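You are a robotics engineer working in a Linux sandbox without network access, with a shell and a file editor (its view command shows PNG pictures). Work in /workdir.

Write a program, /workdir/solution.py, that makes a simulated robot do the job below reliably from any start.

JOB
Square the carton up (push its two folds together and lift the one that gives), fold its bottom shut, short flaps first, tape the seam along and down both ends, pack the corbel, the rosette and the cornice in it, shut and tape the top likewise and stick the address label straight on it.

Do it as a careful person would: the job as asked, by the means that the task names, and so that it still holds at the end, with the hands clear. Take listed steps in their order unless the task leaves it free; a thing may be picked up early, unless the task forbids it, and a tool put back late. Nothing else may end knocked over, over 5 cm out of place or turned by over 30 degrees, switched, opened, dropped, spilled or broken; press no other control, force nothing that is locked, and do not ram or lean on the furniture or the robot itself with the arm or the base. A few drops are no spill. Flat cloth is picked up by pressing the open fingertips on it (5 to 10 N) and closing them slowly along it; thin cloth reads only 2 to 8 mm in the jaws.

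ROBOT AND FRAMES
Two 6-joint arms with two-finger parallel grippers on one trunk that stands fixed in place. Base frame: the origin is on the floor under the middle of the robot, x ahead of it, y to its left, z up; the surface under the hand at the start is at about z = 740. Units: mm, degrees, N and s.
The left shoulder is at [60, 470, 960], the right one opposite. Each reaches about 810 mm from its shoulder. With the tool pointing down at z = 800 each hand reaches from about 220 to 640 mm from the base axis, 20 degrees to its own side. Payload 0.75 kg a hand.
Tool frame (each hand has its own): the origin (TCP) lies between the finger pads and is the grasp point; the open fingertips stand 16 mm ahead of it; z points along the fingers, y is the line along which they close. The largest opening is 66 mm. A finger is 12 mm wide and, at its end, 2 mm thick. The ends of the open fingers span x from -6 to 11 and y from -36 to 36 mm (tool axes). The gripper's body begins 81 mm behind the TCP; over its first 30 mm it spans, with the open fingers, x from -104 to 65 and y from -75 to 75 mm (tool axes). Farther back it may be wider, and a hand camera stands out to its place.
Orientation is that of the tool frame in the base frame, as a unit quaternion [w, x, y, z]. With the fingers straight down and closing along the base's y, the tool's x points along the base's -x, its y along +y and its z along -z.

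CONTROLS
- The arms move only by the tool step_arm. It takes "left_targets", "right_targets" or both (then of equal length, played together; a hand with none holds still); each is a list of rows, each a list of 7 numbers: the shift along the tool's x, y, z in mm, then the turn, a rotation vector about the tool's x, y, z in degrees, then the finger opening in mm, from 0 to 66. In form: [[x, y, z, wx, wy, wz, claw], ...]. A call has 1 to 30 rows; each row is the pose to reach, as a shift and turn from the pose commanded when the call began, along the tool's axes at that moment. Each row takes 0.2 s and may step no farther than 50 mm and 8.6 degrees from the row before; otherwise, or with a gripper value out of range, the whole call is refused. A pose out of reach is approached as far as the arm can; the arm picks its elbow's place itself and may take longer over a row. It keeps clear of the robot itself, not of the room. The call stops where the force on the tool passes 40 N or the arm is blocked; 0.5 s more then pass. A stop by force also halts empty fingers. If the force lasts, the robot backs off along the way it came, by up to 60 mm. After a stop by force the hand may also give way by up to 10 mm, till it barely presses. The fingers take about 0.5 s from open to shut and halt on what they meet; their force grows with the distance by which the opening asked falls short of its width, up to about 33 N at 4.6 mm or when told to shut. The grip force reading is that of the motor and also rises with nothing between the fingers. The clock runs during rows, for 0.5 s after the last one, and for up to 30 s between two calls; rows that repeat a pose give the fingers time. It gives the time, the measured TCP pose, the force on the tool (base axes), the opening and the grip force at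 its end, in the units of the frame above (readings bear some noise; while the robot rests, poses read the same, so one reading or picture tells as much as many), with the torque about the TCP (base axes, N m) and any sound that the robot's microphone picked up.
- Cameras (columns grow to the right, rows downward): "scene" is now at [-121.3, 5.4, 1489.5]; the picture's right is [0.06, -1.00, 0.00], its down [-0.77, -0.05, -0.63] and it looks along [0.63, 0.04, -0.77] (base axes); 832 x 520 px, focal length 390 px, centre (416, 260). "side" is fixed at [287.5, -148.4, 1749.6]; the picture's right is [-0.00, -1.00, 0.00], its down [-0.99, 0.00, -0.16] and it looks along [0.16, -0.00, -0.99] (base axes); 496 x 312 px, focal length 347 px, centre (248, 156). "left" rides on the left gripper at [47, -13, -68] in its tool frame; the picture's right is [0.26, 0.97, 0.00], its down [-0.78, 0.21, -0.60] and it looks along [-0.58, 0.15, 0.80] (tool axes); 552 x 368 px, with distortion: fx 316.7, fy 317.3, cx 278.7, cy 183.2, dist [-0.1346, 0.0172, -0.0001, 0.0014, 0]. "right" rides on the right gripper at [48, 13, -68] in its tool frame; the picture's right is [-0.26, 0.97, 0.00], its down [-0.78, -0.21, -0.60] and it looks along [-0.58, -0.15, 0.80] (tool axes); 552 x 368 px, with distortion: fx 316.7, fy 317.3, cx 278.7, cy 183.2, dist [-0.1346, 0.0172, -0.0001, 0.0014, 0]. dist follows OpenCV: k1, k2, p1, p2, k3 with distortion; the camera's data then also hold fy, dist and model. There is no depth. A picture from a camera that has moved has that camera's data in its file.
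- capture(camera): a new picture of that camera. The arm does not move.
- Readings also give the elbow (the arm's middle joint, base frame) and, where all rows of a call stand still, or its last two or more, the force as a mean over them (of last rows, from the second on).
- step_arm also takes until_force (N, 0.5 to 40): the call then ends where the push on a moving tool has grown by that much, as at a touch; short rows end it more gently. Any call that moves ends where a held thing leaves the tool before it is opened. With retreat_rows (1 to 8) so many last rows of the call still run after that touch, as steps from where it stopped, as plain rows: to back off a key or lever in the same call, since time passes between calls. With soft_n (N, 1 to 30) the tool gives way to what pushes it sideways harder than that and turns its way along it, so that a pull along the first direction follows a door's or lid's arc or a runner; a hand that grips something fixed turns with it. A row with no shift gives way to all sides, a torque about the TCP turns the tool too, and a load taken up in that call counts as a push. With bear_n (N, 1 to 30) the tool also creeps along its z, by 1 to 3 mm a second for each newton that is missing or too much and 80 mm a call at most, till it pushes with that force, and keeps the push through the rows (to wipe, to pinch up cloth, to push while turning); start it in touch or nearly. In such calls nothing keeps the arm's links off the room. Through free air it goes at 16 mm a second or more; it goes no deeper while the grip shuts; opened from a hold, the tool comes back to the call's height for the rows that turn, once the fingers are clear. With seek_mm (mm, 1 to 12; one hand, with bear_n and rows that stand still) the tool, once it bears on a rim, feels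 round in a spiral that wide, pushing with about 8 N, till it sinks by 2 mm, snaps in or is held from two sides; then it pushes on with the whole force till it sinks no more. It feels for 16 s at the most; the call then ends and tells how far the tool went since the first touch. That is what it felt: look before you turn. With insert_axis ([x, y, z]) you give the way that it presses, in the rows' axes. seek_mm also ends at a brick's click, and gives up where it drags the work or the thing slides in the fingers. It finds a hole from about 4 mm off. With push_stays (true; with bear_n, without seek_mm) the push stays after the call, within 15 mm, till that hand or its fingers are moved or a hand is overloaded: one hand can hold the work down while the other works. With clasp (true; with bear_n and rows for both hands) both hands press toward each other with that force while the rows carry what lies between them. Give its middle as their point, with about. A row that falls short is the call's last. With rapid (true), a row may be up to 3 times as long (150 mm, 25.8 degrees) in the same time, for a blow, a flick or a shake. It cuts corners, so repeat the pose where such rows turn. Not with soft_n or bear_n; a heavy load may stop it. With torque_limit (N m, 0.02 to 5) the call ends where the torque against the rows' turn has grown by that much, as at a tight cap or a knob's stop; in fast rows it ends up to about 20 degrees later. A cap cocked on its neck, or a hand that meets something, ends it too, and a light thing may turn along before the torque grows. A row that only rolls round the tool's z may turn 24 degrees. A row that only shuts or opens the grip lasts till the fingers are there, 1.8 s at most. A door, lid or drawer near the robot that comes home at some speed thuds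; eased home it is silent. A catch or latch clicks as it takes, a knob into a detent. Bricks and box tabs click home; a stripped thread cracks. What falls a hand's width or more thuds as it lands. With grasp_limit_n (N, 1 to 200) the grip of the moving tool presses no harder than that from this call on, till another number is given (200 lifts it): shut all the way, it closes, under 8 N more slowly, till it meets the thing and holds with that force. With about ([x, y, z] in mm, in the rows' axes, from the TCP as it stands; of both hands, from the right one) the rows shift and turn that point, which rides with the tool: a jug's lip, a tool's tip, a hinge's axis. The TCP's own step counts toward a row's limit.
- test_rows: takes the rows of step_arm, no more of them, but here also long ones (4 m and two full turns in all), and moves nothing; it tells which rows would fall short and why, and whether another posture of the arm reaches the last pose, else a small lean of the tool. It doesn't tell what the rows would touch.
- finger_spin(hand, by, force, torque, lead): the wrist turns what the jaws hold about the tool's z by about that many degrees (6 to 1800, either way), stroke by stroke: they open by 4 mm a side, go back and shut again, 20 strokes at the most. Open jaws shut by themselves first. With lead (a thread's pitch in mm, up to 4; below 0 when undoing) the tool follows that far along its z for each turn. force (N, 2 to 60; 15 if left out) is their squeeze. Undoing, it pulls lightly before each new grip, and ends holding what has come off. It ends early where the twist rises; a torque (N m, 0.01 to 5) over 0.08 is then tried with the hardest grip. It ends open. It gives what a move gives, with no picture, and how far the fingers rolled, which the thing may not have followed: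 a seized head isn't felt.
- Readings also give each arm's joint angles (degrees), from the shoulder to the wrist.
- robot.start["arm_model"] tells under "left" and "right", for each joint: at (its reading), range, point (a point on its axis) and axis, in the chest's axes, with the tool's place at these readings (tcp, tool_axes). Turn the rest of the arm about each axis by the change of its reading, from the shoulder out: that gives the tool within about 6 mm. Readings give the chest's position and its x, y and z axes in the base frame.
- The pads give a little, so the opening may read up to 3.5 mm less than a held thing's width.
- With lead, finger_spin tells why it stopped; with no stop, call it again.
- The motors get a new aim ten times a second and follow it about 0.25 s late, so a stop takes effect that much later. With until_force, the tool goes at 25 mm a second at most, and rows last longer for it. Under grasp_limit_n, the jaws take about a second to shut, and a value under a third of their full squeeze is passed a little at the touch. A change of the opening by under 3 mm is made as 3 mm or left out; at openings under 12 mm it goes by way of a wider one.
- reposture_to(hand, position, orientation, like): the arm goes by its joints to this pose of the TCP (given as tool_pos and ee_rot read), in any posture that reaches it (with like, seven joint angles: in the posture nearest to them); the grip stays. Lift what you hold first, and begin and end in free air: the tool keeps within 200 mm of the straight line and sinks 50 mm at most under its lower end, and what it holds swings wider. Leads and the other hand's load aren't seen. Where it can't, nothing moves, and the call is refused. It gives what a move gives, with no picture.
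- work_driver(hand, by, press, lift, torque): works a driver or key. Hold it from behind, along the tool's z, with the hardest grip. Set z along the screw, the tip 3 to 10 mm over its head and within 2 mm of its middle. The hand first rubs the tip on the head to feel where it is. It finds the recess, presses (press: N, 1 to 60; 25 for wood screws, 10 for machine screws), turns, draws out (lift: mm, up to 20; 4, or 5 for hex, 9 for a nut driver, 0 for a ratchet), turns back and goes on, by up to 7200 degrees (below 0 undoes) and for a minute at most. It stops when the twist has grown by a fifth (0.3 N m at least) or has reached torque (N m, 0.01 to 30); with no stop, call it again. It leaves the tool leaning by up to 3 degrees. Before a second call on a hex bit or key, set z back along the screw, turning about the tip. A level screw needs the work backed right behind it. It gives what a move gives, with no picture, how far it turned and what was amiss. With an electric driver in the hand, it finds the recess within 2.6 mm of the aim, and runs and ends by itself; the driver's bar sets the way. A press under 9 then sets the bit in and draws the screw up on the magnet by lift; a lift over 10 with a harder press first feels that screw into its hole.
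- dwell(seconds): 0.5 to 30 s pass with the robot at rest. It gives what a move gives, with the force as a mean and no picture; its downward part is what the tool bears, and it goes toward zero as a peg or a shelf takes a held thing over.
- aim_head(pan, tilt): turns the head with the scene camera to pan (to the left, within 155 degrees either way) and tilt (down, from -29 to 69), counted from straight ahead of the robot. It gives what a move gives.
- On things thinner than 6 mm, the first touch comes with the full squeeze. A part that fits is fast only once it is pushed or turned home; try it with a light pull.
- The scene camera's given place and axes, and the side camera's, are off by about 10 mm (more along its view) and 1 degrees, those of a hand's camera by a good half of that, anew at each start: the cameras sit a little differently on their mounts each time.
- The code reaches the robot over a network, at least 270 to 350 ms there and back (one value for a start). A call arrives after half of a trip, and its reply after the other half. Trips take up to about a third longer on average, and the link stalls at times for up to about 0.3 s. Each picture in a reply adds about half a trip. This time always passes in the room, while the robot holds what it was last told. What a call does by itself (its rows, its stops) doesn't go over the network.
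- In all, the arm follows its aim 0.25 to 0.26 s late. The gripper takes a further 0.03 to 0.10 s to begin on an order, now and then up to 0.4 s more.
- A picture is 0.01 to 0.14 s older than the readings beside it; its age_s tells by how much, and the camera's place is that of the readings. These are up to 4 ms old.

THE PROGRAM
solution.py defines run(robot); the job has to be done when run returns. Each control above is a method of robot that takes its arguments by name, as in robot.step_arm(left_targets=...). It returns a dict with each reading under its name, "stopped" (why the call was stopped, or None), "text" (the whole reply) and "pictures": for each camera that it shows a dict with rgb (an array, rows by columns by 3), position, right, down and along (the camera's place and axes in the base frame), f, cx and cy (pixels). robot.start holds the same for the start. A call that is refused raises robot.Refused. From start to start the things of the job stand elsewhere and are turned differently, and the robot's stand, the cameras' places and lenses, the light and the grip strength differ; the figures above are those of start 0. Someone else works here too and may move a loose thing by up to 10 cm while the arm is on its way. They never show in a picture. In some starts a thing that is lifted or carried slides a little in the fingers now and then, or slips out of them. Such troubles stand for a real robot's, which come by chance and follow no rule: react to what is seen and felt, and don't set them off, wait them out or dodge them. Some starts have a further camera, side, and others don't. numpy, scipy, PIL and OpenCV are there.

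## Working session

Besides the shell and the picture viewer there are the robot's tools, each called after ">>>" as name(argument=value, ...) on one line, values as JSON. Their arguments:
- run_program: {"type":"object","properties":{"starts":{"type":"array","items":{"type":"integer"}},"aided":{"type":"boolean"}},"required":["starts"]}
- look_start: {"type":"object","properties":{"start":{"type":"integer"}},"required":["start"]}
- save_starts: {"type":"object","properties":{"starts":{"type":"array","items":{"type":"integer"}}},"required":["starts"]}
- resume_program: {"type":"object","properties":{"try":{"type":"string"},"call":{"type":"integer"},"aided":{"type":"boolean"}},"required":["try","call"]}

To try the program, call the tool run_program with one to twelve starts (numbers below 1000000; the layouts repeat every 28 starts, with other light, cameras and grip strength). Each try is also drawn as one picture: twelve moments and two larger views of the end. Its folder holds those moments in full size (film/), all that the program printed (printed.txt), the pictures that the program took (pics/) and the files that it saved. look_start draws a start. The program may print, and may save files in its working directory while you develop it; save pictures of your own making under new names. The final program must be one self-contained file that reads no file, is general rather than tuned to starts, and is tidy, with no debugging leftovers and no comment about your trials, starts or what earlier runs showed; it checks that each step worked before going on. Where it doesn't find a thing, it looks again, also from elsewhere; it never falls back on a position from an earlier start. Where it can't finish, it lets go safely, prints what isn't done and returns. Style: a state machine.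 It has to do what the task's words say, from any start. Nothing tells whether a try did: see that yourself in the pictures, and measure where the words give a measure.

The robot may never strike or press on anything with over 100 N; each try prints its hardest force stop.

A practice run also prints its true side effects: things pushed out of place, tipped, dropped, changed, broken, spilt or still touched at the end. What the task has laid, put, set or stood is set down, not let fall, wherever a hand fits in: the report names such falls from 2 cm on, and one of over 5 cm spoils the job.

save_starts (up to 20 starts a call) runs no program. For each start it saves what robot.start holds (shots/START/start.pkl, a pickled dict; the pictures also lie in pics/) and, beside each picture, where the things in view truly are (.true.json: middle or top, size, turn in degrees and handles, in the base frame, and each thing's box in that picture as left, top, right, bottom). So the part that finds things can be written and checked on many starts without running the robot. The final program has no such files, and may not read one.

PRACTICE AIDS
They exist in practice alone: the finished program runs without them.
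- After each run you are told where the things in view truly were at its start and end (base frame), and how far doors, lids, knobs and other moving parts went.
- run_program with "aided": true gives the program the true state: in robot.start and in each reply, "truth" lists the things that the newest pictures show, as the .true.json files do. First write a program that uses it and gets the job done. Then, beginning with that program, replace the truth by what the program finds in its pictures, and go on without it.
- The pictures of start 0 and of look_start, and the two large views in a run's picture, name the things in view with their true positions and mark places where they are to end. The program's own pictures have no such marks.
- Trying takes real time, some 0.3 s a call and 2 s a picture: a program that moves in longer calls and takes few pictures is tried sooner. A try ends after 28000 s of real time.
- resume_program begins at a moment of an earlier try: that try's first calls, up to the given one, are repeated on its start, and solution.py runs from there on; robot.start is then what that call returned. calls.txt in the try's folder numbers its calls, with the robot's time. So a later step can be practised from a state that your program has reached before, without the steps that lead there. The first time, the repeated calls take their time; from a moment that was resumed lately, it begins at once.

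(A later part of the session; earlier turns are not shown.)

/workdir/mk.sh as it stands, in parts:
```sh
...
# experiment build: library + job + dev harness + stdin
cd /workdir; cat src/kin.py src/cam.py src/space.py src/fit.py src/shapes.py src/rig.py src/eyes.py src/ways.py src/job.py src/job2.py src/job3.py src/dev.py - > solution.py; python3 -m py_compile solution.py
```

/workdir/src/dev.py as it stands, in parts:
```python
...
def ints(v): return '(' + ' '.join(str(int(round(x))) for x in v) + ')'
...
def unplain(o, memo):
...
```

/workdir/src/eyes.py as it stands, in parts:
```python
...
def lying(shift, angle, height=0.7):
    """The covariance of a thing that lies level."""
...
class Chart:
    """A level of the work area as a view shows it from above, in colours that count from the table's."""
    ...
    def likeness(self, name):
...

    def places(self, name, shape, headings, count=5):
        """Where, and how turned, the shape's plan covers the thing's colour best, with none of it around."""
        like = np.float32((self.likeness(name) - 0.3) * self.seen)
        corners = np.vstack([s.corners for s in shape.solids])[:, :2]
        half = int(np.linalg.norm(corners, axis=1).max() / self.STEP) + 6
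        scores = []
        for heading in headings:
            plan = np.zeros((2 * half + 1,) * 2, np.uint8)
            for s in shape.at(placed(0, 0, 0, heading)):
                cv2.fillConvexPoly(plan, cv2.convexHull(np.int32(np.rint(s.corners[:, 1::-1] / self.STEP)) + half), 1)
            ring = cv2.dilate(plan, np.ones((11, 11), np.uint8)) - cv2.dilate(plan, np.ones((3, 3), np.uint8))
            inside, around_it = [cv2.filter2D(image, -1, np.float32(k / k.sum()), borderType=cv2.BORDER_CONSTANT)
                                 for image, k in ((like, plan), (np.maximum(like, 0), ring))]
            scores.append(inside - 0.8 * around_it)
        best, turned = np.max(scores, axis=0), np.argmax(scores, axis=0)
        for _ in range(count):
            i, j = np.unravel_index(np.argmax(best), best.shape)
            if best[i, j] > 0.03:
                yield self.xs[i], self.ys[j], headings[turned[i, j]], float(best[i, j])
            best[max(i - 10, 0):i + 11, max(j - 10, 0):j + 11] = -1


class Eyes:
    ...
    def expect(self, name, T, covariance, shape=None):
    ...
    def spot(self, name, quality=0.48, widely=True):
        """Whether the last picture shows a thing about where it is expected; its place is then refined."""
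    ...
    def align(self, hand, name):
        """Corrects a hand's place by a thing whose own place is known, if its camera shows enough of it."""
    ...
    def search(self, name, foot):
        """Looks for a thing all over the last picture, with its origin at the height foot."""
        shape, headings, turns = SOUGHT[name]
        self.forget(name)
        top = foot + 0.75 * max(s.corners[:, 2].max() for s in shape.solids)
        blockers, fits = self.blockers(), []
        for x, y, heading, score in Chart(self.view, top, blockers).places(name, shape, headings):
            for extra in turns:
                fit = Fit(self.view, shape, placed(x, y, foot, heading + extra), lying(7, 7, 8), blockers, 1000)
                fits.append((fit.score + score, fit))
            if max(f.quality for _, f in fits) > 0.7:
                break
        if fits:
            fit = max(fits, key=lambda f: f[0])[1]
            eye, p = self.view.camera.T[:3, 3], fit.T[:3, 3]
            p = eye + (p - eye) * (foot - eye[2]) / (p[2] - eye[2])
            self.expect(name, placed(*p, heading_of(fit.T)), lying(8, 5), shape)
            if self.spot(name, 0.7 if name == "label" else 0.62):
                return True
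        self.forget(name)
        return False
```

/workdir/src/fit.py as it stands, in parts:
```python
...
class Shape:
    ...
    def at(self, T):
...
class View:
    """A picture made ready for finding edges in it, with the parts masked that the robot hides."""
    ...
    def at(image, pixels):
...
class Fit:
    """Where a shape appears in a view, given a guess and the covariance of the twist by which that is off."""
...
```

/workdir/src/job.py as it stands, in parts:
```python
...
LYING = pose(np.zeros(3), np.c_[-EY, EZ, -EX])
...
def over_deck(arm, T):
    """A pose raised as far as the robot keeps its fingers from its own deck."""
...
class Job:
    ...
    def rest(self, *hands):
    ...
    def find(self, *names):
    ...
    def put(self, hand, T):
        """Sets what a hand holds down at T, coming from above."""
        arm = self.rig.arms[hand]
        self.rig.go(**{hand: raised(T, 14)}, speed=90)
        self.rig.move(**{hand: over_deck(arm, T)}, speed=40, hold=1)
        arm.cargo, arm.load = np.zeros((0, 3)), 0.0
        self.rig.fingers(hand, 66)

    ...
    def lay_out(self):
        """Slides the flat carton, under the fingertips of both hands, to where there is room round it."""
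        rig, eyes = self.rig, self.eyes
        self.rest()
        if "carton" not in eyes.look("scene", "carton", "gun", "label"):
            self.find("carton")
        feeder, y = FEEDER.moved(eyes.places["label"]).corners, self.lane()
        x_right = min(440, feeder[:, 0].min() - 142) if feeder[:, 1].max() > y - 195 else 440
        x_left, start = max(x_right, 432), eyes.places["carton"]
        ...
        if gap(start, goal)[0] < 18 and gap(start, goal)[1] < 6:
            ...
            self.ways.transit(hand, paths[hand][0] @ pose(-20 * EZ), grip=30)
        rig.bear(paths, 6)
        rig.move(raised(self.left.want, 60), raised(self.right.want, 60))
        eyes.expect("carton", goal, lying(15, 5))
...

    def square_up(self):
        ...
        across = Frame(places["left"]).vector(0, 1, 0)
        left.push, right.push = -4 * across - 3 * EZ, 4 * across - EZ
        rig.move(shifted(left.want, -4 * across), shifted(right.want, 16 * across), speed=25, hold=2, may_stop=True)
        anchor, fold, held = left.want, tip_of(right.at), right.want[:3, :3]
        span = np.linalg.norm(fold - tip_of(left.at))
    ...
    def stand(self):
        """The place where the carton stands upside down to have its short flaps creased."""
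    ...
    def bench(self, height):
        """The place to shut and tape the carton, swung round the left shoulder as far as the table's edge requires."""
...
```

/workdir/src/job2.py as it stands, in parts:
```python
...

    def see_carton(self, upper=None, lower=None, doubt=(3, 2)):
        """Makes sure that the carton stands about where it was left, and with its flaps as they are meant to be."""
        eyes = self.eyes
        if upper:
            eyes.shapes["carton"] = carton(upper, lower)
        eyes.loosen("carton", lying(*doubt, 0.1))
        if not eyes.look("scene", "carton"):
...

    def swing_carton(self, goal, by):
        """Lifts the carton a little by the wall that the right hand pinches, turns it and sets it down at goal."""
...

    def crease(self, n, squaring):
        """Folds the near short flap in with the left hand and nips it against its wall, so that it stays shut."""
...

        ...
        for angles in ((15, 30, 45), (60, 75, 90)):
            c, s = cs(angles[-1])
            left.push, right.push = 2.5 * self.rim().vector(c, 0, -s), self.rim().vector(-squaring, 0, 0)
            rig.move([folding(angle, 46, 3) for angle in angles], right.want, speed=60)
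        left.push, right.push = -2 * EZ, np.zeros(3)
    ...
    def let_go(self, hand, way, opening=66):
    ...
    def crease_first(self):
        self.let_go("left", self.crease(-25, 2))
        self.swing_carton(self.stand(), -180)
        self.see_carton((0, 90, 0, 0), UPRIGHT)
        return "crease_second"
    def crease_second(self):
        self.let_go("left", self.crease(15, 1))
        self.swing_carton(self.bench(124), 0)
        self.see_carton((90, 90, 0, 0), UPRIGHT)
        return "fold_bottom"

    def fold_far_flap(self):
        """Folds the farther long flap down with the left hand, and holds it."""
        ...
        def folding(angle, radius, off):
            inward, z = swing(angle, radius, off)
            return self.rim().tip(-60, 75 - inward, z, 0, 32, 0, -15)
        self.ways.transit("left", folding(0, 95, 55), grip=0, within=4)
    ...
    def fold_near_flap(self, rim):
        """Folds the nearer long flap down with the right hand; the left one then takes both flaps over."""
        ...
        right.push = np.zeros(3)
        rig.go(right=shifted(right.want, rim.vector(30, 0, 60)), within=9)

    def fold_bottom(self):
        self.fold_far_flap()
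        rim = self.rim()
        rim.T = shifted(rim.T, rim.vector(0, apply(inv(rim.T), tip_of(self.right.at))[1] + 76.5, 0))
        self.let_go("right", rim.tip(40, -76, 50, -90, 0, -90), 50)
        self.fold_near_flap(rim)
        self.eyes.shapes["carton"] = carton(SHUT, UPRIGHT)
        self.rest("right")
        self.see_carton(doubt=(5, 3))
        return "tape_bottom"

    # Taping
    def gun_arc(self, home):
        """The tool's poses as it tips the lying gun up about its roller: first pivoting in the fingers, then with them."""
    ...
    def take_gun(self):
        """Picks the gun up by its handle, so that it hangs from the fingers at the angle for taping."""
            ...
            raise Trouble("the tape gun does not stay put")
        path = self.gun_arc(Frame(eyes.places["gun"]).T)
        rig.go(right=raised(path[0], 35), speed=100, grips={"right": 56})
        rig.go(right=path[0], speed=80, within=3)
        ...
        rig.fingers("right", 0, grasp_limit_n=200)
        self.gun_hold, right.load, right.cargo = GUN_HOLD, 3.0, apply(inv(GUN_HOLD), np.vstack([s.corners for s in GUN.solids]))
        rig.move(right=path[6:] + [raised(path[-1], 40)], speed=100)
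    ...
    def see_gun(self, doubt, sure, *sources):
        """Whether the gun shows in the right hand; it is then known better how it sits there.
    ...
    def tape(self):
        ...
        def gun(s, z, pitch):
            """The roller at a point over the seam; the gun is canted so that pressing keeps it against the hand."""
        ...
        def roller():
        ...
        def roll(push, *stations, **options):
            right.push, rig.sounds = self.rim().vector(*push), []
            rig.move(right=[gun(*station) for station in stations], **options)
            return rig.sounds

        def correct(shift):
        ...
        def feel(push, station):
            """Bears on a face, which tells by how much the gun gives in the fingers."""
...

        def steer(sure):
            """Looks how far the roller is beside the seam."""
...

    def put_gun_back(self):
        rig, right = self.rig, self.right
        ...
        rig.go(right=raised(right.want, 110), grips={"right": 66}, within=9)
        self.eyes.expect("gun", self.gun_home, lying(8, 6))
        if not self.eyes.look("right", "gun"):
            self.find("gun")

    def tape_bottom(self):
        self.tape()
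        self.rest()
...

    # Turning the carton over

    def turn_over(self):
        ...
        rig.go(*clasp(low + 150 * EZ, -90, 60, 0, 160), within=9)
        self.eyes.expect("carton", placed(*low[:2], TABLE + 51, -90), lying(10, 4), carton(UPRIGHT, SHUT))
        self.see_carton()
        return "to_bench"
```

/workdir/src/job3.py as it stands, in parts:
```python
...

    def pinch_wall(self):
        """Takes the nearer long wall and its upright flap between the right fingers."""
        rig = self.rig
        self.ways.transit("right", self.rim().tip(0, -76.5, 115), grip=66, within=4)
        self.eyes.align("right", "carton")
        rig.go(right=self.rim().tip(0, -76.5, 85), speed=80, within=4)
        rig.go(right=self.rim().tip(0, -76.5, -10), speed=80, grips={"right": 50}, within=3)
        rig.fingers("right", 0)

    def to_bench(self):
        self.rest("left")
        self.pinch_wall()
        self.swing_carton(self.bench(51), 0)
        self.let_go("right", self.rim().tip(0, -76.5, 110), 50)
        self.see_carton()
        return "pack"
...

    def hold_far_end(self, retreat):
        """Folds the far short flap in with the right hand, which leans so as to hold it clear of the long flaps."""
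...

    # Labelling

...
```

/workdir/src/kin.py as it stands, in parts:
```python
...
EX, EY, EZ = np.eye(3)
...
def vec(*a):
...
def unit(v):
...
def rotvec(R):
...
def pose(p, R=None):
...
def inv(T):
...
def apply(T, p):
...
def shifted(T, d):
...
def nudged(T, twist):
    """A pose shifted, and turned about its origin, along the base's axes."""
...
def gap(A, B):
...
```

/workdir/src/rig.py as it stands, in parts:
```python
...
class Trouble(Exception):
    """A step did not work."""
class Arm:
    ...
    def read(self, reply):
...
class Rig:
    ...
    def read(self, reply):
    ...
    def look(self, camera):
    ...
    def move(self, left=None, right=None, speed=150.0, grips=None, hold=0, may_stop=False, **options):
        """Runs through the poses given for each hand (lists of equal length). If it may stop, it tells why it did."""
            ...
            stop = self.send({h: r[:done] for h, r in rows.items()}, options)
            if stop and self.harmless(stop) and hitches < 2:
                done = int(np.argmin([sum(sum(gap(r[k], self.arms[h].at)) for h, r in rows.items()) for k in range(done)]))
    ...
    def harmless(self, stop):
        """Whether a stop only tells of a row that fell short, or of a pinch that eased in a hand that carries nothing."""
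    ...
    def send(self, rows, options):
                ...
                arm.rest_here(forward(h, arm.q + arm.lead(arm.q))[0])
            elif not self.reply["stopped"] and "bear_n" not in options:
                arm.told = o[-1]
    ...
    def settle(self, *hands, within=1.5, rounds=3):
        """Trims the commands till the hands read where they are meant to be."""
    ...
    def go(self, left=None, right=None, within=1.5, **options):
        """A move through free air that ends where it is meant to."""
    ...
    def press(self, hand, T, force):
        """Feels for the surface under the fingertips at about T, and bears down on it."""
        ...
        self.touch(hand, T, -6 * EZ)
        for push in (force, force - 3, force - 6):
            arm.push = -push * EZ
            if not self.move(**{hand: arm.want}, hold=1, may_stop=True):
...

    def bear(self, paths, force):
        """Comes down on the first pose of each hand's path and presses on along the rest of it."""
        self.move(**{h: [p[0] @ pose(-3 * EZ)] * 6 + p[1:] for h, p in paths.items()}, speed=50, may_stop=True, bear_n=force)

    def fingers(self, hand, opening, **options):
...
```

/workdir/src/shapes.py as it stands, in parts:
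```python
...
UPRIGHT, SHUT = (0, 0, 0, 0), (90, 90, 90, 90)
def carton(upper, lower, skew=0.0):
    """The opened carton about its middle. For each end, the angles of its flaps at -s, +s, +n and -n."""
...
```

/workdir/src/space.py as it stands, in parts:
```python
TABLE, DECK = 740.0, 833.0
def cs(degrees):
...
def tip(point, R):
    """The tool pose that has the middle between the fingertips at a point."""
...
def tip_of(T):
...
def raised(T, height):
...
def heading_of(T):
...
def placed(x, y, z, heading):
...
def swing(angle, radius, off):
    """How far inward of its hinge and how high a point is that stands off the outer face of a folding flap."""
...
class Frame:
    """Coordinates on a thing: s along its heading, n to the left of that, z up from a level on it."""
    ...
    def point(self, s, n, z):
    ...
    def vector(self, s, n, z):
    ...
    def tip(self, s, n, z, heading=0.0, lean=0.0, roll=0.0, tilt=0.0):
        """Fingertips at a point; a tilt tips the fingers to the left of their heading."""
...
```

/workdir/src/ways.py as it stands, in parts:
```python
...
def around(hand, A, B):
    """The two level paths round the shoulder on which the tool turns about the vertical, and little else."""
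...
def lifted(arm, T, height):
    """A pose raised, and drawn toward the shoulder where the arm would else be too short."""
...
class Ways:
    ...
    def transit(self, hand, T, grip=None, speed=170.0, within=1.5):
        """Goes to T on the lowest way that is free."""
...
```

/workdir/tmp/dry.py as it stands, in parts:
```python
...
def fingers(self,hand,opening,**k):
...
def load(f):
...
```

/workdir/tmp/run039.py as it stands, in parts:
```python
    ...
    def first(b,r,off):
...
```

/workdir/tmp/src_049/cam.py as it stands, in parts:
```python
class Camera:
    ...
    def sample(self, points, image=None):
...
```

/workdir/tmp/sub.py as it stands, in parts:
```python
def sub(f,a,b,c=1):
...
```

```bash
cd /workdir; cat tmp/lib.py; cat src/cam.py | sed -n 1,36p; awk '/^== .* to_bench/{p=1} p' runs/081_start3/trace.txt | grep pinch_wall | head -6 | cut -c1-130; awk '$1+0>=76' runs/081_start15/trace.txt | tail -12 | cut -c1-150; grep -A3 "^== 81" runs/081_start15/log.txt | cut -c1-150; grep STOP runs/081_start15/log.txt
```

```text
exec(''.join(open(f'/workdir/src/{n}.py').read() for n in 'kin cam space fit shapes rig eyes ways job job2 job3'.split()))
np.set_printoptions(precision=0, suppress=True, linewidth=200)


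class Camera:
    """A picture with the place and the lens of its camera."""

    def __init__(self, shot):
        self.rgb = np.ascontiguousarray(shot["rgb"])
        axes = np.array([shot["right"], shot["down"], shot["along"]], float).T
        self.T = pose(shot["position"], Rotation.from_matrix(axes).as_matrix())
        self.f = vec(shot["f"], shot.get("fy", shot["f"]))
        self.c = vec(shot["cx"], shot["cy"])
        self.dist = np.array(shot.get("dist", np.zeros(5)), float)

    def project(self, points):
        p = apply(inv(self.T), points)
        n = p[..., :2] / np.maximum(p[..., 2:], 1e-3)
        k1, k2, p1, p2, k3 = self.dist
        x, y = n[..., 0], n[..., 1]
        r2 = np.minimum(x * x + y * y, 3.0)
        radial = 1 + r2 * (k1 + r2 * (k2 + r2 * k3))
        u = x * radial + 2 * p1 * x * y + p2 * (r2 + 2 * x * x)
        v = y * radial + p1 * (r2 + 2 * y * y) + 2 * p2 * x * y
        return np.stack([u, v], -1) * self.f + self.c - 0.5

    def rays(self, pixels):
        K = np.array([[self.f[0], 0, self.c[0]], [0, self.f[1], self.c[1]], [0, 0, 1]])
        n = cv2.undistortPoints(np.asarray(pixels, float).reshape(-1, 1, 2) + 0.5, K, self.dist)[:, 0]
        return np.c_[n, np.ones(len(n))] @ self.T[:3, :3].T

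    def on_level(self, pixels, z):
        d = self.rays(pixels)
        return self.T[:3, 3] + d * ((z - self.T[2, 3]) / d[:, 2])[:, None]

    def sample(self, points, image=None):
        uv = self.project(points).astype(np.float32)
        return cv2.remap(self.rgb if image is None else image, uv[..., 0], uv[..., 1], cv2.INTER_LINEAR)
422 to_bench:1880 pinch_wall:1872  r w(0 -76 115) e(0 4 3) P(0 0 0) F(-11 6 1) o66  
423 to_bench:1880 pinch_wall:1872 settled r w(0 -76 115) e(0 -1 2) P(0 0 0) F(-2 2 2) o66  
425 to_bench:1880 pinch_wall:1874  r w(0 -76 85) e(0 1 6) P(0 0 0) F(-1 0 4) o66  
426 to_bench:1880 pinch_wall:1874 settled r w(0 -76 85) e(0 0 -2) P(0 0 0) F(8 -4 -1) o66  
427 to_bench:1880 pinch_wall:1875  r w(0 -76 -10) e(-2 3 7) P(0 0 0) F(-2 2 4) o50  
428 to_bench:1880 pinch_wall:1875 settled r w(0 -76 -10) e(0 0 -1) P(0 0 0) F(-1 1 3) o50  
79 shove:1392 rest:1220  r w(330 -490 1030) e(0 4 -2) P(0 0 0) F(8 0 2) o66  
82 take:1301 sight:1290  r w(589 -123 788) e(0 -1 -3) P(0 0 0) F(-4 -1 4) o66  
84 clear_table:1408 take:1303  r w(609 -82 781) e(2 -2 0) P(0 0 0) F(-9 -5 4) o66  
86 clear_table:1408 take:1306  r w(617 -68 772) e(1 -1 -1) P(0 0 0) F(-10 -5 4) o66  
89 clear_table:1408 take:1306 settled r w(617 -68 772) e(1 -1 -1) P(0 0 0) F(8 4 -7) o66  
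90 clear_table:1408 take:1307  r w(629 -50 751) e(-2 -2 0) P(0 0 0) F(-12 -7 4) o66  
91 clear_table:1408 take:1310 op40.0 r w(629 -50 751) e(-2 0 0) P(0 0 0) F(-4 -3 5) o40  
92 clear_table:1408 take:1317  r w(629 -50 796) e(-2 1 0) P(0 0 0) F(15 8 -10) o40  
94 clear_table:1409 park:1344  r w(0 -156 899) e(6 -6 -4) P(0 0 0) F(-5 5 -1) o40  
95 clear_table:1409 park:1344 settled r w(0 -156 899) e(1 -4 -7) P(0 0 0) F(4 -5 -1) o40  
96 park:1347 put:1323  r w(0 -156 858) e(6 -5 -4) P(0 0 0) F(1 1 3) o40  
99 park:1347 put:1323 settled r w(0 -156 858) e(2 1 0) P(0 0 0) F(3 -4 -1) o40  
== 81 t178 clear_table
  take corbel right end 180 shift -26 askew -14 lean 46 tilt -6
  83 r corbel ok q0.60 n96 at(634 -24 740) h-102 tw(1 3 3 1 0 0) err(13 3 0) 1
  85 r corbel ok q0.59 n118 at(634 -24 740) h-102 tw(0 0 2 1 0 0) err(13 3 0) 1
```

```bash
cd /workdir; cat tmp/sub.py; cp -r src src_081; cat > tmp/e1.py <<'E'
exec(open('tmp/sub.py').read())
# rig: no bear_n
sub('rig', '''    def bear(self, paths, force):
        """Comes down on the first pose of each hand's path and presses on along the rest of it."""
        self.move(**{h: [p[0] @ pose(-3 * EZ)] * 6 + p[1:] for h, p in paths.items()}, speed=50, may_stop=True, bear_n=force)
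''', '''    def drag(self, paths, force):
        """Bears down at the first pose of each hand's path and slides along the rest, following the surface."""
        for hand, path in paths.items():
            self.press(hand, path[0], force)
        for k in range(0, len(path) - 1, 4):
            legs = {h: [raised(T, self.arms[h].at[2, 3] - p[k][2, 3]) for T in p[k + 1:k + 5]] for h, p in paths.items()}
            for h, leg in legs.items():
                self.arms[h].push = force * (0.3 * unit((leg[-1] - paths[h][k])[:3, 3] * (1, 1, 0) + 1e-6) - EZ)
            if self.move(**legs, speed=50, may_stop=True):
                break
        for hand in paths:
            self.arms[hand].push = np.zeros(3)
''')
sub('rig', '''            elif not self.reply["stopped"] and "bear_n" not in options:''', '''            elif not self.reply["stopped"]:''')
sub('rig', '''            if stop and self.harmless(stop) and hitches < 2:''', '''            if stop and self.harmless(stop) and hitches < 2 and not may_stop:''')
sub('rig', '''        for push in (force, force - 3, force - 6):
            arm.push = -push * EZ''', '''        for push in (force, 0.75 * force, 0.5 * force):
            arm.push = -push * EZ''')
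sub('job', '''        rig.bear(paths, 6)
''', '''        rig.drag(paths, 8)
''')
sub('job', '''        self.rig.move(**{hand: over_deck(arm, T)}, speed=40, hold=1)''', '''        self.rig.move(**{hand: over_deck(arm, T)}, speed=40, hold=1, may_stop=True)''')
sub('job', '''        left.push, right.push = -4 * across - 3 * EZ, 4 * across - EZ
        rig.move(shifted(left.want, -4 * across), shifted(right.want, 16 * across), speed=25, hold=2, may_stop=True)
''', '''        left.push, right.push = -4 * across - 3 * EZ, 4 * across
        rig.move(shifted(left.want, -4 * across), shifted(right.want, 16 * across + 0.5 * EZ), speed=25, hold=2)
''')
# long flaps
sub('job2', '''    def fold_far_flap(self):''', '''    def fold_far_flap(self, s=-60.0):''')
sub('job2', '''            return self.rim().tip(-60, 75 - inward, z, 0, 32, 0, -15)''', '''            return self.rim().tip(s, 75 - inward, z, 0, 32, 0, -15)''')
sub('job2', '''            c, s = cs(angles[-1])
            left.push = force * self.rim().vector(0, -c, -s)
''', '''            left.push = -force * self.rim().vector(0, *cs(angles[-1]))
''')
sub('job2', '''        rig.go(right=shifted(right.want, rim.vector(30, 0, 60)), within=9)

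    def fold_bottom(self):
        self.fold_far_flap()
        rim = self.rim()
        rim.T = shifted(rim.T, rim.vector(0, apply(inv(rim.T), tip_of(self.right.at))[1] + 76.5, 0))
        self.let_go("right", rim.tip(40, -76, 50, -90, 0, -90), 50)
        self.fold_near_flap(rim)
        self.eyes.shapes["carton"] = carton(SHUT, UPRIGHT)
        self.rest("right")
        self.see_carton(doubt=(5, 3))
        return "tape_bottom"
''', '''        rig.go(right=lifted(right, shifted(right.want, rim.vector(30, 0, 0)), 60), within=9)
        self.rest("right")
        self.see_carton(SHUT, (5, 3))

    def fold_long_flaps(self, s):
        """Folds both long flaps; the right hand, which pinches the nearer wall, holds the carton for the first."""
        self.fold_far_flap(s)
        rim = self.rim()
        rim.T = shifted(rim.T, rim.vector(0, apply(inv(rim.T), tip_of(self.right.at))[1] + 76.5, 0))
        self.let_go("right", rim.tip(50, -76, 50, -90, 0, -90), 50)
        self.fold_near_flap(rim)
        return "tape"

    def fold_bottom(self):
        self.pinch_wall()
        return self.fold_long_flaps(-60)

    def refold(self):
        """Presses down again the long flaps that have sprung up."""
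        self.fold_far_flap()
        self.ways.transit("right", self.rim().tip(60, -62, 100, -90, 0, -90), grip=50, within=4)
        self.fold_near_flap(self.rim())
        return "tape"
''')
sub('job2', '''    def see_carton(self, upper=None, lower=None, doubt=(3, 2)):
        """Makes sure that the carton stands about where it was left, and with its flaps as they are meant to be."""
        eyes = self.eyes
        if upper:
            eyes.shapes["carton"] = carton(upper, lower)
''', '''    def box(self, upper):
        """The shape of the standing carton with its upper flaps at these angles."""
        return carton(upper, SHUT if self.upright else UPRIGHT)

    def see_carton(self, upper=None, doubt=(3, 2)):
        """Makes sure that the carton stands about where it was left, and with its flaps as they are meant to be."""
        eyes = self.eyes
        if upper:
            eyes.shapes["carton"] = self.box(upper)
''')
sub('job2', '''    def swing_carton(self, goal, by):''', '''    def pinch_wall(self):
        """Takes the nearer long wall and its upright flap between the right fingers, unless they hold it already."""
        rig = self.rig
        if self.right.grip:
            self.ways.transit("right", self.rim().tip(5, -76.5, 115), grip=66, within=4)
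            self.eyes.align("right", "carton")
            rig.go(right=self.rim().tip(5, -76.5, 85), speed=80, within=4)
            rig.go(right=self.rim().tip(5, -76.5, -10), speed=80, grips={"right": 50}, within=3)
            rig.fingers("right", 0)

    def swing_carton(self, goal, by):''')
sub('job2', '''        self.let_go("left", self.crease(-25, 2))
        self.swing_carton(self.stand(), -180)
        self.see_carton((0, 90, 0, 0), UPRIGHT)''', '''        self.pinch_wall()
        self.let_go("left", self.crease(-25, 2))
        self.swing_carton(self.stand(), -180)
        self.see_carton((0, 90, 0, 0))''')
sub('job2', '''        self.let_go("left", self.crease(15, 1))
        self.swing_carton(self.bench(124), 0)
        self.see_carton((90, 90, 0, 0), UPRIGHT)''', '''        self.pinch_wall()
        self.let_go("left", self.crease(15, 1))
        self.swing_carton(self.bench(124), 0)
        self.see_carton((90, 90, 0, 0))''')
sub('job2', '''        self.eyes.expect("carton", placed(*low[:2], TABLE + 51, -90), lying(10, 4), carton(UPRIGHT, SHUT))
        self.see_carton()
''', '''        self.eyes.expect("carton", placed(*low[:2], TABLE + 51, -90), lying(10, 4), carton(UPRIGHT, SHUT))
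        self.see_carton()
        self.upright = True
''')
s=open('src/job3.py').read()
a=s.index('    def pinch_wall(self):'); b=s.index('    def to_bench(self):'); s=s[:a]+s[b:]
a=s.index('    def hold_far_end('); b=s.index('    # Labelling')
s=s[:a]+'''    def hold_far_end(self):
        """Folds the far short flap in with the inner right finger, which then holds it while it pinches the wall."""
        rig, left, right = self.rig, self.left, self.right

        def folding(angle, radius, off):
            inward, z = swing(angle, radius, off)
            return self.rim().tip(111 - inward, -76.5, z)
        self.let_go("right", [self.rim().tip(5, -76.5, 95), folding(0, 95, 25)], 50)
        rig.go(right=folding(0, 52, 22), speed=80, within=3)
        for angles in ((0, 15, 30), (45, 60), (75, 90, 103)):
            c, s = cs(min(angles[-1], 90))
            left.push, right.push = self.rim().vector(4 * c, 0, 0), 4 * self.rim().vector(-c, 0, -s)
            rig.move(left.want, [folding(angle, 52 - angle / 12, 4) for angle in angles], speed=60)
        rig.fingers("right", 0)

    def fold_top(self):
        self.pinch_wall()
        retreat = self.crease(0, 1)
        self.hold_far_end()
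        self.let_go("left", retreat)
        self.see_carton((95, 98, 0, 0), (5, 3))
        return self.fold_long_flaps(-35)

'''+s[b:]
s=s.replace('self.rim().tip(0, -76.5, 110), 50)','self.rim().tip(5, -76.5, 110), 50)')
open('src/job3.py','w').write(s)
E
python3 tmp/e1.py; grep -n "see_carton(" src/*.py | cut -c1-120
```

```text
def sub(f,a,b,c=1):
    f='/workdir/src/'+f+'.py'; s=open(f).read()
    assert s.count(a)>=1 and (c==0 or s.count(a)==1),(f,s.count(a),a)
    open(f,'w').write(s.replace(a,b))
src/job2.py:12:    def see_carton(self, upper=None, doubt=(3, 2)):
src/job2.py:72:        self.see_carton((0, 90, 0, 0))
src/job2.py:79:        self.see_carton((90, 90, 0, 0))
src/job2.py:121:        self.see_carton(SHUT, (5, 3))
src/job2.py:301:        self.see_carton(doubt=(8, 4))
src/job2.py:331:        self.see_carton()
src/job2.py:345:        self.see_carton()
src/job3.py:9:        self.see_carton()
src/job3.py:28:        self.see_carton()
src/job3.py:62:        self.see_carton((95, 98, 0, 0), (5, 3))
src/job3.py:105:        self.see_carton()
```

```bash
cd /workdir; cat > tmp/g2.py <<'E'
exec(open('/workdir/tmp/dry.py').read())
import glob
from PIL import Image
def eye(f):
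    p,cam,free,truth=pickle.load(open(f,'rb')); e=unplain(p,{}); c=object.__new__(Camera); c.__dict__.update(cam); v=View(c); v.free=free.astype(np.float32); e.view=v; return e,truth
if __name__=='__main__':
  ims=[]
  for f in ['081_start0/eye_0379','081_start3/eye_0385','081_start3/eye_0279']+[g[14:-4] for g in sorted(glob.glob('/workdir/runs/07[5-9]_start17/eye_07*'))[:0]]:
    e,t=eye(f'/workdir/runs/{f}.pkl'); F=Frame(e.places['carton'],48)
    u=np.arange(-190,109,1.0); n=np.arange(-76,77,1.0)
    P=np.array([[F.point(max(a,-108),b,4+min(a+108,0)) for a in u] for b in n[::-1]])
    im=e.view.camera.sample(P); ims.append((255*(im/255.)**0.7).astype(np.uint8))
    L=e.view.camera.sample(P,e.view.log); 
    for name,w in (('r-b',(1,0,-1)),('g-b',(0,1,-1)),('grey',(.33,.33,.33))):
        X=L@np.float32(w); mid=X[np.abs(n)<14].mean(0); side=X[(np.abs(n)>36)&(np.abs(n)<58)].mean(0)
        print(f[9:],name,' '.join(f'{100*x:.0f}' for x in (mid-side)[:290].reshape(-1,10).mean(1)))
  Image.fromarray(np.hstack(ims)).resize((1346,230)).save('/workdir/tmp/m1.png')
E
python3 tmp/g2.py
```

```text
0/eye_0379 r-b -0 0 14 15 21 27 36 57 39 49 50 51 54 55 56 58 59 59 62 63 64 65 66 67 69 70 70 71 74
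0/eye_0379 g-b 0 1 4 3 9 13 18 35 25 32 33 34 35 37 38 39 40 41 42 43 44 46 46 47 50 50 50 51 53
0/eye_0379 grey 1 2 -5 -4 -6 -11 -19 -20 8 -11 -16 -17 -21 -21 -21 -22 -22 -21 -22 -23 -24 -24 -24 -25 -26 -26 -26 -27 -24
3/eye_0385 r-b -1 8 28 35 36 38 48 64 40 55 57 58 59 60 63 63 64 65 65 66 67 68 69 70 71 72 72 73 75
3/eye_0385 g-b -1 4 16 20 20 22 28 40 27 37 39 40 41 42 44 44 44 45 46 47 48 49 50 51 51 52 53 53 55
3/eye_0385 grey 1 -3 -10 -12 -14 -16 -21 -22 9 -14 -19 -20 -21 -22 -23 -22 -22 -22 -23 -23 -23 -23 -24 -26 -26 -26 -26 -26 -21
3/eye_0279 r-b -5 -2 2 5 1 -6 -8 -11 -17 -0 -9 -19 -21 18 3 -13 14 -42 -15 1 3 3 1 0 -1 3 5 5 6
3/eye_0279 g-b -4 -2 1 3 -0 -5 -8 -8 -11 -1 -7 -10 -11 11 3 -6 8 -25 -9 3 3 2 1 1 -1 4 5 6 7
3/eye_0279 grey 2 -1 -4 -7 -15 -33 -44 -43 -76 -61 -30 -14 17 74 59 21 6 -6 17 70 37 18 7 0 20 57 56 52 50
```

View /workdir/tmp/m1.png

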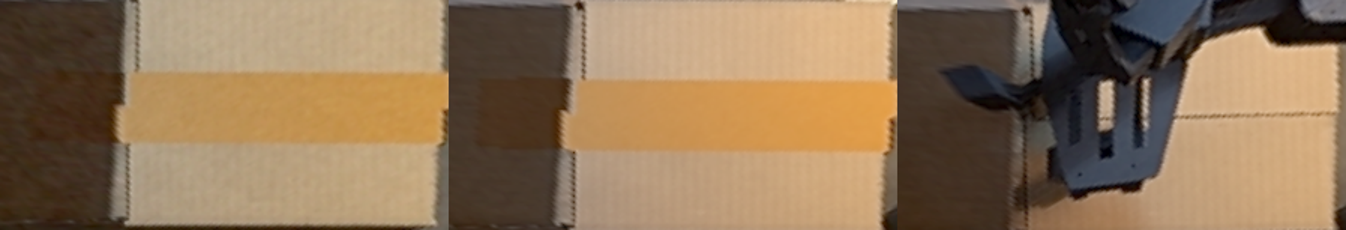

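```bash
cd /workdir; cat > tmp/e2.py <<'E'
exec(open('tmp/sub.py').read())
s=open('src/job2.py').read()
a=s.index('        def steer(sure):'); b=s.index('    def put_gun_back(self):')
s=s[:a]+'''        def steer(sure, trust):
            """Looks where the roller is on the face that it touches; trust is what counts of that along s, n and z."""
            before = roller()
            self.see_gun(2.5, self.rim().vector(*sure), "scene")
            correct((before - roller()) * (1 - vec(*trust)))

        def lay(push, start, *stations):
            """Rolls along a face, and once more and harder if that is not heard to pay tape out."""
            for more in (1.0, 1.35):
                rig.sounds = []
                feel(more * vec(*push), start)
                roll(more * vec(*push), start, *stations, speed=40)
                if right.opening < 15:
                    raise Trouble("the tape gun slipped out")
                if "rip" in rig.sounds:
                    return True
            return False

        def to_edge(push, stations, beyond):
            """Rolls on till the face ends."""
            for station in stations:
                roll(push, station, speed=40, hold=1)
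                if beyond(*roller()):
                    return station
            raise Trouble("the roller does not come over the edge")
        self.take_gun()
        self.ways.transit("right", gun(150, 22, -28), within=3)
        if not self.see_gun(4, np.zeros(3), "scene", "left"):
            raise Trouble("the tape gun is not in the hand")
        rig.go(right=gun(140, -27, -30))
        feel((-3.5, 0, 0), (121, -30, -30))
        steer(EX, (0, 1, 0.6))
        lay((-5.5, 0, 0), (121, -30, -30), (121, -6, -30))
        height = to_edge((-5.5, 0, 0), [(121, z, -32) for z in range(7, 48, 7)], lambda s, n, z: s < 106)[1]
        roll((0, 0, 0), (92, height, -28), speed=180)
        roll((0, 0, 0), (92, 20, 0), speed=100)
        feel((0, 0, -3.5), (90, 11, 0))
        steer(EZ, (0.8, 1, 0))
        if not lay((0, 0, -5.5), (88, 11, 0), (35, 11, -6)):
            raise Trouble("the tape does not stick")
        left.push = np.zeros(3)
        rig.move(self.rim().tip(-60, 0, 28, 0, 32), speed=60)
        rig.go([self.rim().tip(-60, 50, 30, 0, 32), self.rim().tip(-55, 52, 30, -50, 55)], grips={"left": 0})
        rig.press("left", self.rim().tip(-55, 52, 13, -50, 55), 13)
        for start, end in itertools.pairwise([(35, 11, -6), (-5, 11, 6), (-48, 11, 12), (-88, 11, 18)]):
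            lay((0, 0, -5.5), start, end)
            steer(EZ, (0.7, 0.7, 0))
        to_edge((0, 0, -5.5), [(s, 11, 20) for s in range(-100, -160, -8)], lambda s, n, z: s < -111 or z < 2)
        lag[:] = 0
        roll((0, 0, 0), (-132, 4, 25), (-138, 0, 55), (-138, -18, 62), speed=70)
        rig.settle("right", within=4, rounds=2)
        steer(EX, (0, 1, 0.4))
        roll((0, 0, 0), (-131, -18, 62), speed=70)
        feel((3.5, 0, 0), (-121, -18, 62))
        lay((5.5, 0, 0), (-121, -18, 62), (-121, -54, 62))
        if roller()[2] > -45:
            roll((5.5, 0, 0), (-121, -64, 62), speed=40, hold=1)
        roll((0, 0, 0), (-135, -55, 55), (-170, 10, 20), (-140, 90, 0), speed=60)
        left.push, right.point = np.zeros(3), np.zeros(3)
        rig.move([raised(left.want, 15), shifted(left.want, self.rim().vector(-30, 90, 70))], speed=100)
        self.rest("left")
        self.put_gun_back()
        return "check_tape"

'''+s[b:]
s=s.replace('''            right.push, rig.sounds = self.rim().vector(*push), []
            rig.move(right=[gun(*station) for station in stations], **options)
            return rig.sounds
''','''            right.push = self.rim().vector(*push)
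            rig.move(right=[gun(*station) for station in stations], **options)
''')
a=s.index('    def tape_bottom(self):'); b=s.index('    # Turning the carton over')
s=s[:a]+'''    def tape_tint(self, spots):
        """For each spot (s, z) of the seam's line: how much more orange than the card beside it the last picture shows it."""
        view, rim = self.eyes.view, self.rim()
        points = np.array([[rim.point(s, n, z) for n in (-10, -5, 0, 5, 10, -52, -46, -40, 40, 46, 52)] for s, z in spots])
        tints = view.camera.sample(points, view.log) @ np.float32([1, 0, -1])
        tints[view.camera.sample(points, view.free) < 0.5] = np.nan
        return tints[:, :5].mean(1) - np.fmin(tints[:, 5:8].mean(1), tints[:, 8:].mean(1))

    def check_tape(self):
        """Looks at the seam and at both ends."""
        self.ways.transit("right", self.rim().tip(215, 0, 45, 180), within=9)
        self.eyes.align("right", "carton")
        far = self.tape_tint([(108, z) for z in range(-14, -46, -4)])
        self.rest()
        self.see_carton(SHUT, (8, 4))
        seam = self.tape_tint([(s, 4) for s in range(-94, 96, 4)])
        near = self.tape_tint([(-108, z) for z in range(-14, -46, -4)])
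        if any((tints.reshape(-1, 4).mean(1) < least).any() for tints, least in ((seam, 0.2), (near, 0.08), (far, 0.08))):
            raise Trouble("the tape does not run all the way")
        return "take_label" if self.upright else "turn_over"

'''+s[b:]
open('src/job2.py','w').write(s)
sub('job2','''        self.gun_hold, right.load''','''        self.gun_hold, right.load''')
sub('job2','''        path = self.gun_arc(Frame(eyes.places["gun"]).T)
''','''        if self.gun_home is None or self.gun_hold is None and gap(self.gun_home, eyes.places["gun"])[0] > 25:
            self.gun_home = Frame(eyes.places["gun"]).T
        path = self.gun_arc(Frame(eyes.places["gun"]).T)
''')
sub('job2','''        self.eyes.expect("gun", self.gun_home, lying(8, 6))
        if not self.eyes.look("right", "gun"):
            self.find("gun")
''','''        self.eyes.expect("gun", self.gun_home, lying(8, 6))
        if not self.eyes.look("right", "gun"):
            self.find("gun")
        if gap(self.gun_home, self.eyes.places["gun"])[0] < 25:
            self.gun_hold = None
''')
sub('job2','''        if self.gun_home is None or self.gun_hold is None and gap''','''        if self.gun_hold is None and gap''')
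E
python3 tmp/e2.py
```

```text
(no output)
```

```bash
cd /workdir; cat > tmp/e3.py <<'E'
exec(open('tmp/sub.py').read())
sub('eyes','''    def places(self, name, shape, headings, count=5):
        """Where, and how turned, the shape's plan covers the thing's colour best, with none of it around."""
        like = np.float32((self.likeness(name) - 0.3) * self.seen)
        corners = np.vstack([s.corners for s in shape.solids])[:, :2]
        half = int(np.linalg.norm(corners, axis=1).max() / self.STEP) + 6
        scores = []
        for heading in headings:
            plan = np.zeros((2 * half + 1,) * 2, np.uint8)
            for s in shape.at(placed(0, 0, 0, heading)):
                cv2.fillConvexPoly(plan, cv2.convexHull(np.int32(np.rint(s.corners[:, 1::-1] / self.STEP)) + half), 1)
''','''    def places(self, name, plans, count=5):
        """Where, and under which of its headings, a plan covers the thing's colour best, with none of it around."""
        like, headings, scores = np.float32((self.likeness(name) - 0.3) * self.seen), list(plans), []
        for patches in plans.values():
            half = int(np.abs(np.vstack(patches)[:, :2]).max() / self.STEP) + 7
            plan = np.zeros((2 * half + 1,) * 2, np.uint8)
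            for corners in patches:
                cv2.fillConvexPoly(plan, cv2.convexHull(np.int32(np.rint(corners[:, 1::-1] / self.STEP)) + half), 1)
''')
sub('eyes','''        for x, y, heading, score in Chart(self.view, top, blockers).places(name, shape, headings):
''','''        plans = {heading: [s.corners for s in shape.at(placed(0, 0, 0, heading))] for heading in headings}
        for x, y, heading, score in Chart(self.view, top, blockers).places(name, plans):
''')
s=open('src/eyes.py').read()
s+='''
    def recognise(self, name, options):
        """Looks all over the last picture for a thing in each of these poses and shapes; returns the one that fits best."""
        eye, blockers, fits = self.view.camera.T[:3, 3], self.blockers(name), []
        for k, (T, shape) in enumerate(options):
            middle, guesses = T[:3, 3], [T]
            turned = {angle: nudged(T, vec(0, 0, 0, 0, 0, angle)) for angle in range(-80, 91, 10)}
            plans = {angle: [eye - middle + (s.corners - eye) * (middle - eye)[2] / (s.corners - eye)[:, 2:] for s in shape.at(P)]
                     for angle, P in turned.items()}
            for x, y, angle, _ in Chart(self.view, middle[2], blockers).places(name, plans, 2):
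                guesses.append(pose(vec(x, y, middle[2]), turned[angle][:3, :3]))
            for guess in guesses:
                fit = Fit(self.view, shape, guess, lying(13, 6), blockers)
                fits.append((Fit(self.view, shape, fit.T, lying(5, 3, 3), blockers, 1000), k))
        fit, k = max(fits, key=lambda f: f[0].score)
        if fit.quality < 0.5 or fit.count < 50:
            return None
        T = options[k][0]
        angle = rotvec(fit.T[:3, :3] @ T[:3, :3].T)[2]
        self.expect(name, nudged(T, vec(*(fit.T - T)[:2, 3], 0, 0, 0, angle)), lying(6, 3), options[k][1])
        self.spot(name)
        return k
'''
open('src/eyes.py','w').write(s)
E
python3 tmp/e3.py; grep -n -A3 "^def nudged" src/kin.py; cat > tmp/g3.py <<'E'
import time
__name__='x'; exec(open('/workdir/tmp/g2.py').read())
UP=[(0,0,0,0),(40,0,0,0),(0,40,0,0),(90,0,0,0),(0,90,0,0),(90,90,0,0),(90,90,48,0),(90,90,48,48),SHUT]
def standing(up): return [(('U' if up else 'D',u),placed(378,-125,TABLE+(51 if up else 124),-41),carton(u,SHUT if up else UPRIGHT)) for u in UP]
def ajar(sk,fl): 
    c,s=cs(sk); return (('L',sk,fl),placed(430,-50,TABLE,0)@pose(vec(0,-76.5*s,76.5*c))@LYING,carton((fl,0,0,0),UPRIGHT,sk))
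ly=[ajar(7,40)]+[ajar(s,0) for s in (0,15,30,45,60)]
def last(r): return sorted(glob.glob(f'/workdir/runs/{r}/eye_*.pkl'))[-1]
for f,opts in ((last('081_start0'),standing(1)),(last('081_start3'),standing(1)),(last('081_start1'),ly),(last('080_start7'),ly),(last('081_start8'),ly),('/workdir/runs/081_start3/eye_0385.pkl',standing(0)+standing(1)[:1]),('/workdir/runs/081_start3/eye_0437.pkl',standing(1)+standing(0)[-1:]),('/workdir/runs/081_start3/eye_0169.pkl',ly+standing(0)[1:3]),('/workdir/runs/081_start3/eye_0209.pkl',ly[:1]+standing(0))):
    e,t=eye(f); t0=time.time(); k=e.recognise('carton',[o[1:] for o in opts]); T=e.places['carton']; fit=e.fit('carton')
    c=t['carton']; print(f[14:],None if k is None else opts[k][0],ints(T[:3,3]),round(heading_of(T)),f'q{fit.quality:.2f} n{fit.count:.0f} {time.time()-t0:.0f}s | true',ints(c['centre']),c['yaw'],round(t['carton left wall']['now']),[round(v['now']) for n,v in t.items() if 'flap' in n])
E
python3 tmp/g3.py
```

```text
56:def nudged(T, twist):
57-    """A pose shifted, and turned about its origin, along the base's axes."""
58-    return pose(T[:3, 3] + twist[:3], from_rotvec(twist[3:]) @ T[:3, :3])
59-
081_start0/eye_0591.pkl ('U', (90, 90, 90, 90)) (347 -214 791) 19 q0.62 n80 11s | true (371 -282 790) -161.0 90 [90, 5, 90, 90, 53, 88, 90, 97]
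081_start3/eye_0579.pkl None (366 -138 791) -35 q0.19 n26 12s | true (356 -244 790) 169.0 92 [90, 90, 21, 90, 90, 90, 90, 95]
081_start1/eye_0175.pkl None (467 -47 817) -89 q0.14 n23 10s | true (499 -59 744) -95.0 77 [0, -5, 32, 0, 0, 0, 0, 0]
080_start7/eye_0130.pkl None (391 -46 817) -90 q0.41 n84 6s | true (388 26 742) -88.0 63 [0, 0, 0, 0, 0, 0, 0, 0]
081_start8/eye_0140.pkl ('L', 30, 0) (377 -87 806) -179 q0.68 n117 10s | true (430 -49 742) -90.0 2 [0, 0, 0, 0, 0, 0, 0, 0]
081_start3/eye_0385.pkl ('D', (90, 90, 90, 90)) (381 -131 864) -39 q0.70 n143 17s | true (430 -69 864) 142.0 87 [90, 91, 1, 90, 0, 1, 92, 0]
081_start3/eye_0437.pkl ('U', (0, 0, 0, 0)) (373 -121 791) -40 q0.74 n127 16s | true (331 -181 790) 140.0 87 [90, 90, 0, 90, 0, 0, 92, 0]
081_start3/eye_0169.pkl ('L', 7, 40) (430 -62 816) -95 q0.66 n154 13s | true (429 -52 743) -95.0 83 [0, 41, 0, -2, 0, 0, 0, 0]
081_start3/eye_0209.pkl None (378 -85 864) -65 q0.55 n60 16s | true (454 -40 864) 117.0 85 [-1, 149, -2, -1, 0, 1, 0, 0]
```

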